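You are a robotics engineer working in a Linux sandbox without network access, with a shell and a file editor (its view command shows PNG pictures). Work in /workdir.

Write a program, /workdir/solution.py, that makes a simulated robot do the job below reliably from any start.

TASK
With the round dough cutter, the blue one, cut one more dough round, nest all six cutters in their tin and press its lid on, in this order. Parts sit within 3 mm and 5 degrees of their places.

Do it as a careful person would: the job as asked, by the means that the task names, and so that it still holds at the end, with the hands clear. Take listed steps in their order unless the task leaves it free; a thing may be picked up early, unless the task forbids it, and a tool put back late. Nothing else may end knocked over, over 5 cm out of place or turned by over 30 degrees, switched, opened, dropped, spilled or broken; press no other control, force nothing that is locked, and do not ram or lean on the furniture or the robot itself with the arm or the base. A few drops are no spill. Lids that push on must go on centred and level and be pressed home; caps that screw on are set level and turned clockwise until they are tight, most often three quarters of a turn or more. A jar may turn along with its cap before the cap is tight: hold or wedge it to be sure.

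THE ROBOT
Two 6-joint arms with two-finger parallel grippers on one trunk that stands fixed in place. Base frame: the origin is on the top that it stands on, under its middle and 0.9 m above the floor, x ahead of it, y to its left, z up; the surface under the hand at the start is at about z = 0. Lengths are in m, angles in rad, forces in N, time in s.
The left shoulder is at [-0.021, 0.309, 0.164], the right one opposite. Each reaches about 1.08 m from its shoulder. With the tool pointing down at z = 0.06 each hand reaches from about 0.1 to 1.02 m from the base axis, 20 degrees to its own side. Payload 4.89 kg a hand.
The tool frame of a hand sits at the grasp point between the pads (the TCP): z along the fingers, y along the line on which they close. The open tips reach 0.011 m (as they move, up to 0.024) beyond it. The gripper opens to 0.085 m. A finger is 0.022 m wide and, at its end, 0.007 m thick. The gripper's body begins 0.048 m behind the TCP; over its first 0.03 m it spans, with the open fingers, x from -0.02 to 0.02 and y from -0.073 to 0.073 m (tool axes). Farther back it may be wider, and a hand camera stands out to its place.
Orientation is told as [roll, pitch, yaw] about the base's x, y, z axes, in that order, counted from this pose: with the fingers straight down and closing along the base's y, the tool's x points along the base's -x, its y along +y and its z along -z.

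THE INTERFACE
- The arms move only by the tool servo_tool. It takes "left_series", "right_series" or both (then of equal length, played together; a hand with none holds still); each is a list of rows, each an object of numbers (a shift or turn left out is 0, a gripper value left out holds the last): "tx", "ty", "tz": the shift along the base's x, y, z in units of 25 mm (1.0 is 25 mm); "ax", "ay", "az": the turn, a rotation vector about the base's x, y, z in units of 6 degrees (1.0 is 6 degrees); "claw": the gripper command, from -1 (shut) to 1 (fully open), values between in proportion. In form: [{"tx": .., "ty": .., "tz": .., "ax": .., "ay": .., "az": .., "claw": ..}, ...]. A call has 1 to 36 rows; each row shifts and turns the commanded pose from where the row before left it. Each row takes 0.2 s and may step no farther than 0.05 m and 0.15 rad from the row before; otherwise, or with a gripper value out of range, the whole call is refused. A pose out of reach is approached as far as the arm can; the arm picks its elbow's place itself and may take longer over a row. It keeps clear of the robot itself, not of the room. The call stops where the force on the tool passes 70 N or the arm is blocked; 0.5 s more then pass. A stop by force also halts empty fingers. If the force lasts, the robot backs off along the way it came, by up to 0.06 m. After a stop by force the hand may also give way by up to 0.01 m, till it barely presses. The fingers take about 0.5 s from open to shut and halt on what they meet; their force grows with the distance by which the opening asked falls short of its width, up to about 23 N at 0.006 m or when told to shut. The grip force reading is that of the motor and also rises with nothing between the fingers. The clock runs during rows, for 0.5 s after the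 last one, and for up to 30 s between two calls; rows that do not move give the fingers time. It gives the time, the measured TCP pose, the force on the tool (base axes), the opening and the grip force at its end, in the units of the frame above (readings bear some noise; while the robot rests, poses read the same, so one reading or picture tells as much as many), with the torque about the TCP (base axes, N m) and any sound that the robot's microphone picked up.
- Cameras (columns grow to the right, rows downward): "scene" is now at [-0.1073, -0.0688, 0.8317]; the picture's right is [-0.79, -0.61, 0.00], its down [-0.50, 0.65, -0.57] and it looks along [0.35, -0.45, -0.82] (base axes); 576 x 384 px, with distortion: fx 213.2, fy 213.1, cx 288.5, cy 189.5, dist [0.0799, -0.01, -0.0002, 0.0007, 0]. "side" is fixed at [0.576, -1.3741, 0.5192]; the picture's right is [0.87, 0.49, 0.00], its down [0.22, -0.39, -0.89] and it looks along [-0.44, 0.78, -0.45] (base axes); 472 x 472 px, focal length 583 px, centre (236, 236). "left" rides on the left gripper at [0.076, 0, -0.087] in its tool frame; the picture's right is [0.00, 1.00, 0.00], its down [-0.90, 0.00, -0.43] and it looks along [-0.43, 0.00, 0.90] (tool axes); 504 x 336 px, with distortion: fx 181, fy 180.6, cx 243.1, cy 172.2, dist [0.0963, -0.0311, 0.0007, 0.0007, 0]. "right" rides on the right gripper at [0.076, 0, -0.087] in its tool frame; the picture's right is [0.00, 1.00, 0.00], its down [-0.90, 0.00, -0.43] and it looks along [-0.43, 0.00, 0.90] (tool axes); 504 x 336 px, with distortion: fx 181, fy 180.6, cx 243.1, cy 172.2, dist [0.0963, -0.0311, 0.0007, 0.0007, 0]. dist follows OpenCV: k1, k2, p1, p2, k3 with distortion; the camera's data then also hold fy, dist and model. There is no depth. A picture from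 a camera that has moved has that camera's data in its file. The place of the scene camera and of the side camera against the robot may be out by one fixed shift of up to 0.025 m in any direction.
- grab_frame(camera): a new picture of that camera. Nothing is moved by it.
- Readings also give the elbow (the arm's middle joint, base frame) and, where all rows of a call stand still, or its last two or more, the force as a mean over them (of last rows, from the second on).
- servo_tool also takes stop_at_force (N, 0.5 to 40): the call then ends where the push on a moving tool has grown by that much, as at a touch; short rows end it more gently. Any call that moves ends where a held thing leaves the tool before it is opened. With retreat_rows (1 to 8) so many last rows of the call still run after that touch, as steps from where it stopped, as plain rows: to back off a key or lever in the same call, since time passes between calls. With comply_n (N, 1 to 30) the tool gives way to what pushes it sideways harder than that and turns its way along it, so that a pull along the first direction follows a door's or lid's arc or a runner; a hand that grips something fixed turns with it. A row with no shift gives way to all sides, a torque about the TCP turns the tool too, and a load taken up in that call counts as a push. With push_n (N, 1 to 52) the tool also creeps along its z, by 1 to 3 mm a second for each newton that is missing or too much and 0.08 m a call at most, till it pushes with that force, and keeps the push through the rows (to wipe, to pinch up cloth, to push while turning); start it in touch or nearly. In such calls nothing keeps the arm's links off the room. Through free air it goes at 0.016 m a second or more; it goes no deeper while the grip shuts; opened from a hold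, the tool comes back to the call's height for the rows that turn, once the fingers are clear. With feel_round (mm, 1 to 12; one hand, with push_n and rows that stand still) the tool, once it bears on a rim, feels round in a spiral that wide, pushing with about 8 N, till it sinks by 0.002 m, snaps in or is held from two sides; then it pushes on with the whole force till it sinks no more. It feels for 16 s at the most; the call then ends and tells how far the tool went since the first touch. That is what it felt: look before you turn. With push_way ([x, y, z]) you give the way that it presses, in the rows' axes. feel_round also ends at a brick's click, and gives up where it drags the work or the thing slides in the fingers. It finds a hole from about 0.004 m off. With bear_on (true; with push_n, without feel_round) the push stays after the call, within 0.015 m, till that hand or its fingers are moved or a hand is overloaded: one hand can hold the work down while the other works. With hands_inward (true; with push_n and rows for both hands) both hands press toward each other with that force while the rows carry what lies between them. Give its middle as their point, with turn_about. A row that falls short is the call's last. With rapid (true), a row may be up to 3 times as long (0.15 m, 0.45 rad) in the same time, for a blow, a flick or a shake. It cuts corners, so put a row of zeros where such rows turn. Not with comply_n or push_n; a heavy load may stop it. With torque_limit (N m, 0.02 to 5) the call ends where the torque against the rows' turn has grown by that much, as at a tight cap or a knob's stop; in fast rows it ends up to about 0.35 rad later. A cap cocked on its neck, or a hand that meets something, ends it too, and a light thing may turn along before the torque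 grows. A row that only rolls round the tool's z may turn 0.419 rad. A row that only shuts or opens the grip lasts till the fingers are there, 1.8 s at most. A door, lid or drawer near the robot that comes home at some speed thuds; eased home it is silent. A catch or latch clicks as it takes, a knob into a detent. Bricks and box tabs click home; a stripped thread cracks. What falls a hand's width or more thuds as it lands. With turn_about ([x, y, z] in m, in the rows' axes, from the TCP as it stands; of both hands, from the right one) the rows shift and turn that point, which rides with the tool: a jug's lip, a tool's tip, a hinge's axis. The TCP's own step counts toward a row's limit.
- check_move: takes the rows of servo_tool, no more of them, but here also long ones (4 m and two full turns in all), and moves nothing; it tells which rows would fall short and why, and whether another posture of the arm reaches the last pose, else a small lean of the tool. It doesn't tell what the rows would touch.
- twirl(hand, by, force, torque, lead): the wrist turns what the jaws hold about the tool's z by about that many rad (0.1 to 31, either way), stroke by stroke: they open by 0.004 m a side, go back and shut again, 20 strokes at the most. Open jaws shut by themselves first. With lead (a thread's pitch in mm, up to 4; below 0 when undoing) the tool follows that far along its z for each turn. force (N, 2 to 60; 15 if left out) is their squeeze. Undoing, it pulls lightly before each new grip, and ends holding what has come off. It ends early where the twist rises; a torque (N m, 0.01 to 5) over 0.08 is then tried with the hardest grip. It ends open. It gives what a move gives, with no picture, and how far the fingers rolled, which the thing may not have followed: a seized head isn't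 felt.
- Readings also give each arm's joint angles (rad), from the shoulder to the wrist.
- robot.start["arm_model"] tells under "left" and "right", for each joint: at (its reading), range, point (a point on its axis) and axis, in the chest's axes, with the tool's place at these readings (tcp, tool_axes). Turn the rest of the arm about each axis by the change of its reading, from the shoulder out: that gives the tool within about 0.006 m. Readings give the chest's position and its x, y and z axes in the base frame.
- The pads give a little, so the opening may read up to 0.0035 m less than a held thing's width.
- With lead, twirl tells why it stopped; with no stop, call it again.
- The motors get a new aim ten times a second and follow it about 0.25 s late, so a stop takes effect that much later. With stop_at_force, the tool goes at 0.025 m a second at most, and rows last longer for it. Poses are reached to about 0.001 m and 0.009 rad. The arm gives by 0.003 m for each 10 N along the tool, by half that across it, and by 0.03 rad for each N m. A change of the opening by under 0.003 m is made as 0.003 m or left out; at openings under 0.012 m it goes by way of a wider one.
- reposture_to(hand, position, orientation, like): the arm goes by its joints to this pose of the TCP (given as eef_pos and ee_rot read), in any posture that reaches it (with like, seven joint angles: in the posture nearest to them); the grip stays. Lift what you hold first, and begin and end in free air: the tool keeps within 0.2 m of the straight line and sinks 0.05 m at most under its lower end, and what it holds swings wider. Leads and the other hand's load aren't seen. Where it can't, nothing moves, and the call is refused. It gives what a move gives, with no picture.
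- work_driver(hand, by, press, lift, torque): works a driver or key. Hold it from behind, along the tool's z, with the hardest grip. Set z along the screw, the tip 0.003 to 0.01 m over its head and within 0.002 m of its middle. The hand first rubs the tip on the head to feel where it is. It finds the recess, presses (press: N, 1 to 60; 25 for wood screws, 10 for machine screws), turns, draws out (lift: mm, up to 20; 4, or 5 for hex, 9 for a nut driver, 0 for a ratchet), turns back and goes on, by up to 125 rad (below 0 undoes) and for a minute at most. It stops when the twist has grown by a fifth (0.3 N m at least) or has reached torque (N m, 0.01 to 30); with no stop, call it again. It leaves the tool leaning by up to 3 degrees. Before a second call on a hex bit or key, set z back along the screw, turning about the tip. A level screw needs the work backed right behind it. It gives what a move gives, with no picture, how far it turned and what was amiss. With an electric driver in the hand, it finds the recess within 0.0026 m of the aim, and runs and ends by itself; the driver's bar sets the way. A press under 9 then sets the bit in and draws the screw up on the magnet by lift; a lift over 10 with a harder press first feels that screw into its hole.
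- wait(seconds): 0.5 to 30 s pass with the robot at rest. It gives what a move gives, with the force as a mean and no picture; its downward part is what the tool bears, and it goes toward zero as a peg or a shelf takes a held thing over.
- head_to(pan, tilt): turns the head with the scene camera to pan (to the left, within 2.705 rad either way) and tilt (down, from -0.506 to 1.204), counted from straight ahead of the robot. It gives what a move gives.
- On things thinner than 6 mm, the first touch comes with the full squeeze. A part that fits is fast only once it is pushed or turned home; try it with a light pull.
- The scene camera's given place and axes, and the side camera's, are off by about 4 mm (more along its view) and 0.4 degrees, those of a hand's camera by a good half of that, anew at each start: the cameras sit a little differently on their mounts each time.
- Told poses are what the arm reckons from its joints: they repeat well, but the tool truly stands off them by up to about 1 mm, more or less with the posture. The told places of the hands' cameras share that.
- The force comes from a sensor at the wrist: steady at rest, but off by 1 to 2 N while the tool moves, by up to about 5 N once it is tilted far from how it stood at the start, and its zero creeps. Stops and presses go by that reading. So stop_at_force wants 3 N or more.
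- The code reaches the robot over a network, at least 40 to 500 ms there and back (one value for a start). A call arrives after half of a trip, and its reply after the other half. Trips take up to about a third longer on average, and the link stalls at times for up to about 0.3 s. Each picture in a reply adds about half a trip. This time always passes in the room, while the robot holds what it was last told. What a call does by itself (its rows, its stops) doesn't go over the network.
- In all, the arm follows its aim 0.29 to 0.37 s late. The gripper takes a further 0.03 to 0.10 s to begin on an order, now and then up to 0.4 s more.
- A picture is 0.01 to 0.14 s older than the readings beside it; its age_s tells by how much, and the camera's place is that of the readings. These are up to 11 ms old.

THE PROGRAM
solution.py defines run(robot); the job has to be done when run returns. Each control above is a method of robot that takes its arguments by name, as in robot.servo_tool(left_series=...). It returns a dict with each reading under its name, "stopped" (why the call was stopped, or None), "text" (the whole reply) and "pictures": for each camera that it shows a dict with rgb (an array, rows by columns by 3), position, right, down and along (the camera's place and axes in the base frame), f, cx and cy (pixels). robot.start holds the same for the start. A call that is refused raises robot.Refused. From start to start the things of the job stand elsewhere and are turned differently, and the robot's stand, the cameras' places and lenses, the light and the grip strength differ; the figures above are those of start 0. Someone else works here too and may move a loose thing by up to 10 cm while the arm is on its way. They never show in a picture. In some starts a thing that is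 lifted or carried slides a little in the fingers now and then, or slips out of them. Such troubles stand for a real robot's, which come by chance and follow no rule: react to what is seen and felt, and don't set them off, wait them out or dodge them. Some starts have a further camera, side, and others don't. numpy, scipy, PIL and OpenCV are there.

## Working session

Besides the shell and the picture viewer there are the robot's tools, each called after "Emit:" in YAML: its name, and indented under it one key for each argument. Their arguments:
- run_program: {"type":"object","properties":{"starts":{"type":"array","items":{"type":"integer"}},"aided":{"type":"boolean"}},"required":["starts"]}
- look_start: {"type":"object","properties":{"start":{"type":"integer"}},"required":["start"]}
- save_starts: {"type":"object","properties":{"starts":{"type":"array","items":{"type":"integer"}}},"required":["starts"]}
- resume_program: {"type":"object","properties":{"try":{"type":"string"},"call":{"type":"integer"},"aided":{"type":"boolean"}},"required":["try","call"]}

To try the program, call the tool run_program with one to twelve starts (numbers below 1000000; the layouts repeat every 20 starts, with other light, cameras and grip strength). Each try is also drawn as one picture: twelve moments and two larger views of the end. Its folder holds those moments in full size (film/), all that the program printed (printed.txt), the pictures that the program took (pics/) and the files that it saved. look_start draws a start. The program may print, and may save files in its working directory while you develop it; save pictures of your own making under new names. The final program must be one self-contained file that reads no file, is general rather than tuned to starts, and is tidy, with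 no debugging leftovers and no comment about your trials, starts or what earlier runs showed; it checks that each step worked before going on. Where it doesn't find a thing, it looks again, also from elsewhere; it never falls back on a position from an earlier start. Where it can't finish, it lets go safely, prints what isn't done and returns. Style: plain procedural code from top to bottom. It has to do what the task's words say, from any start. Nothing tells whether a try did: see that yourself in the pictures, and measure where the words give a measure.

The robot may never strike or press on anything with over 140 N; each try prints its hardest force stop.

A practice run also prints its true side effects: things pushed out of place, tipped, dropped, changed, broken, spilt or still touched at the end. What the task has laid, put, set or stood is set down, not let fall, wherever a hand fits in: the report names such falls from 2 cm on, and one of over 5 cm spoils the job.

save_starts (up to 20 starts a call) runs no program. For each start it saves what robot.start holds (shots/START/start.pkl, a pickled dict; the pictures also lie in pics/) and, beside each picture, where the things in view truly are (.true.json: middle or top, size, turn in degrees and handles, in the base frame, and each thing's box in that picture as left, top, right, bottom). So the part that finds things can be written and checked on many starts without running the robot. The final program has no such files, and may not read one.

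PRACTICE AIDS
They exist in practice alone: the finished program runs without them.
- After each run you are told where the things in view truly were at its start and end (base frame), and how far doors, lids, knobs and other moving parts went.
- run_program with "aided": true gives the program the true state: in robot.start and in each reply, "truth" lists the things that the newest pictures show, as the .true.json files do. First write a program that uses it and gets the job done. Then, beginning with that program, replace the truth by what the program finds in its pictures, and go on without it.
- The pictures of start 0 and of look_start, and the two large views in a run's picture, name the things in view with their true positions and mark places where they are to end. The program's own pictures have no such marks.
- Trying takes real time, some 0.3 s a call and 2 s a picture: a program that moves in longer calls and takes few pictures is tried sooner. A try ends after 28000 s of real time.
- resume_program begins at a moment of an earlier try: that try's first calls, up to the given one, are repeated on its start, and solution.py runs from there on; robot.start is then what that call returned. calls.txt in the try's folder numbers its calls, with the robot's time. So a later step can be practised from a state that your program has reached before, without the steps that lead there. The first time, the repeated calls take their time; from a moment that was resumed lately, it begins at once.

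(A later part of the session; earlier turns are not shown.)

View /workdir/v/a.png

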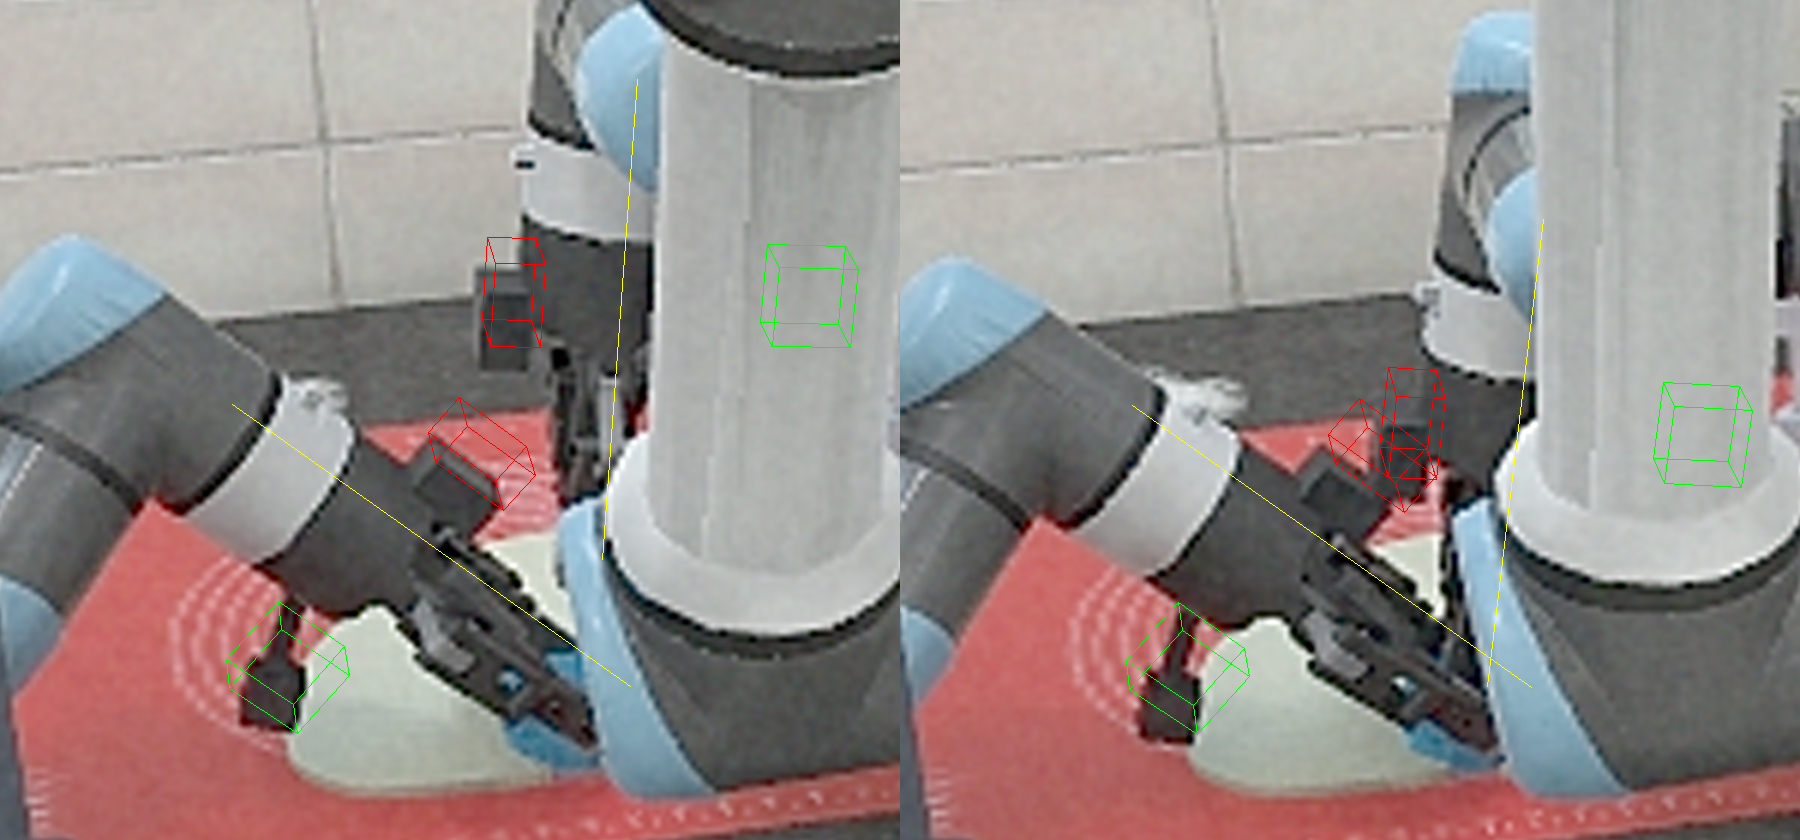

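```bash
cd /workdir; ls; cat lib0.py; cat truth.py; cat mont.py; ls runs
```

```text
lib0.py
mont.py
pics
runs
shots
solution.py
start0
truth.py
v
import math, pickle, time
import numpy as np, cv2
from scipy.spatial.transform import Rotation as Rot
class S: pass
st=S()
def init(robot):
    st.robot=robot; st.last=robot.start; st.cmd={h:pose(h) for h in('left','right')}
def pose(h):
    return np.array(st.last[h+'_eef_pos']), Rot.from_euler('xyz',st.last[h+'_ee_rot'])
def rows_to(h,p,yaw=None,rot=None,claw=None,step=0.03,astep=0.12):
    p0,r0=st.cmd[h]
    r1=r0 if (yaw is None and rot is None) else (rot if rot is not None else Rot.from_euler('z',yaw))
    d=np.array(p)-p0; w=(r1*r0.inv()).as_rotvec()
    n=max(1,math.ceil(np.linalg.norm(d)/step),math.ceil(np.linalg.norm(w)/astep))
    d=d/n/0.025; w=w/n/math.radians(6)
    r=dict(tx=d[0],ty=d[1],tz=d[2],ax=w[0],ay=w[1],az=w[2])
    if claw is not None: r['claw']=claw
    return [{k:float(v) for k,v in r.items()} for _ in range(n)]
def brief(h,r,tag=''):
    print(tag,'t',r['clock'],'cmd',st.cmd[h][0].round(4).tolist(),'p',r[h+'_eef_pos'],'r',r[h+'_ee_rot'],'F',r[h+'_force'],'w',r[h+'_width'],'g',r[h+'_gripper_force'],r['stopped'] or '')
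    known=('clock','left_','right_','chest','head pan','right joints allow','left joints allow')
    for l in r['text'].split('\n'):
        if not l.startswith(known): print('      >>',l)
def servo(h,rows,tag='',**kw):
    for i in range(0,len(rows),36):
        st.last=st.robot.servo_tool(**{h+'_series':rows[i:i+36]},**kw)
        p,r=st.cmd[h]
        for w in rows[i:i+36]:
            p=p+0.025*np.array([w.get(k,0) for k in('tx','ty','tz')]); r=Rot.from_rotvec(math.radians(6)*np.array([w.get(k,0) for k in('ax','ay','az')]))*r
        st.cmd[h]=(p,r)
        if st.last['stopped']: st.cmd[h]=pose(h)
        brief(h,st.last,tag)
        if st.last['stopped']: break
    return st.last
def move(h,p,yaw=None,rot=None,claw=None,step=0.03,tag='',**kw):
    return servo(h,rows_to(h,p,yaw,rot,claw,step),tag,**kw)
def snap(cam,name):
    r=st.robot.grab_frame(camera=cam)
    pic=r['pictures'][cam]
    pickle.dump(dict(pic=pic,truth=r.get('truth'),last={k:v for k,v in st.last.items() if k not in('pictures',)}),open(f'{name}.pkl','wb'))
    return r
def find(T,name):
    for t in T:
        if t['name']==name: return t
def claw(w): return float(np.clip(w/0.085*2-1,-1,1))
def grip(h,w,n=3,tag='grip'): return servo(h,[dict(claw=claw(w))]*n,tag)
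def tr(*ns,cam='right'):
    T=st.robot.grab_frame(camera=cam)['truth']
    for t in T:
        if any(n in t['name'] for n in ns): print('     ',t['name'],t['centre'],t.get('tilt'),t.get('foot_top_z',t.get('top_z')))
    return T
import json,glob,pickle
def truth(s):
    T={}
    for f in sorted(glob.glob(f'shots/{s}/pics/*.true.json')):
        for t in json.load(open(f))['things']: T.setdefault(t['name'],t)
    return T
def start(s): return pickle.load(open(f'shots/{s}/start.pkl','rb'))
if __name__=='__main__':
  allT=[truth(s) for s in range(20)]
  names=sorted({n for T in allT for n in T})
  for n in names:
    print(n)
    last=None
    for s,T in enumerate(allT):
        t=T.get(n)
        if t:
            r=(t['centre'],t.get('size'),t.get('yaw'),t.get('tilt'),t.get('corners'))
            if r!=last: print('  ',s,*r)
            last=r
  for s in range(20):
    S=start(s); print(s,S['left_eef_pos'],S['left_ee_rot'],S['right_eef_pos'],S['right_ee_rot'],S['head pan, tilt'],[(c,p['f'],p['rgb'].shape[:2]) for c,p in S['pictures'].items()])
import sys,cv2,numpy as np
def mont(files,out,cols=2,scale=1.0,labels=None):
    ims=[cv2.imread(f) if isinstance(f,str) else f for f in files]
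    ims=[cv2.resize(i,None,fx=scale,fy=scale,interpolation=cv2.INTER_CUBIC) for i in ims]
    h=max(i.shape[0] for i in ims);w=max(i.shape[1] for i in ims)
    rows=(len(ims)+cols-1)//cols
    M=np.zeros((rows*h,cols*w,3),np.uint8)
    for k,i in enumerate(ims):
        i=i.copy()
        lab=labels[k] if labels else (files[k][-28:] if isinstance(files[k],str) else str(k))
        cv2.putText(i,lab,(4,14),0,0.45,(0,255,255),1)
        M[k//cols*h:k//cols*h+i.shape[0],k%cols*w:k%cols*w+i.shape[1]]=i
    cv2.imwrite(out,M)
if __name__=='__main__':
    mont(sys.argv[4:],sys.argv[1],int(sys.argv[2]),float(sys.argv[3]))
002_start1
003_start0
004_start0
005_start0
006_start0
006_start3
006_start7
006_start8
007_start1
008_start1
009_start0
```

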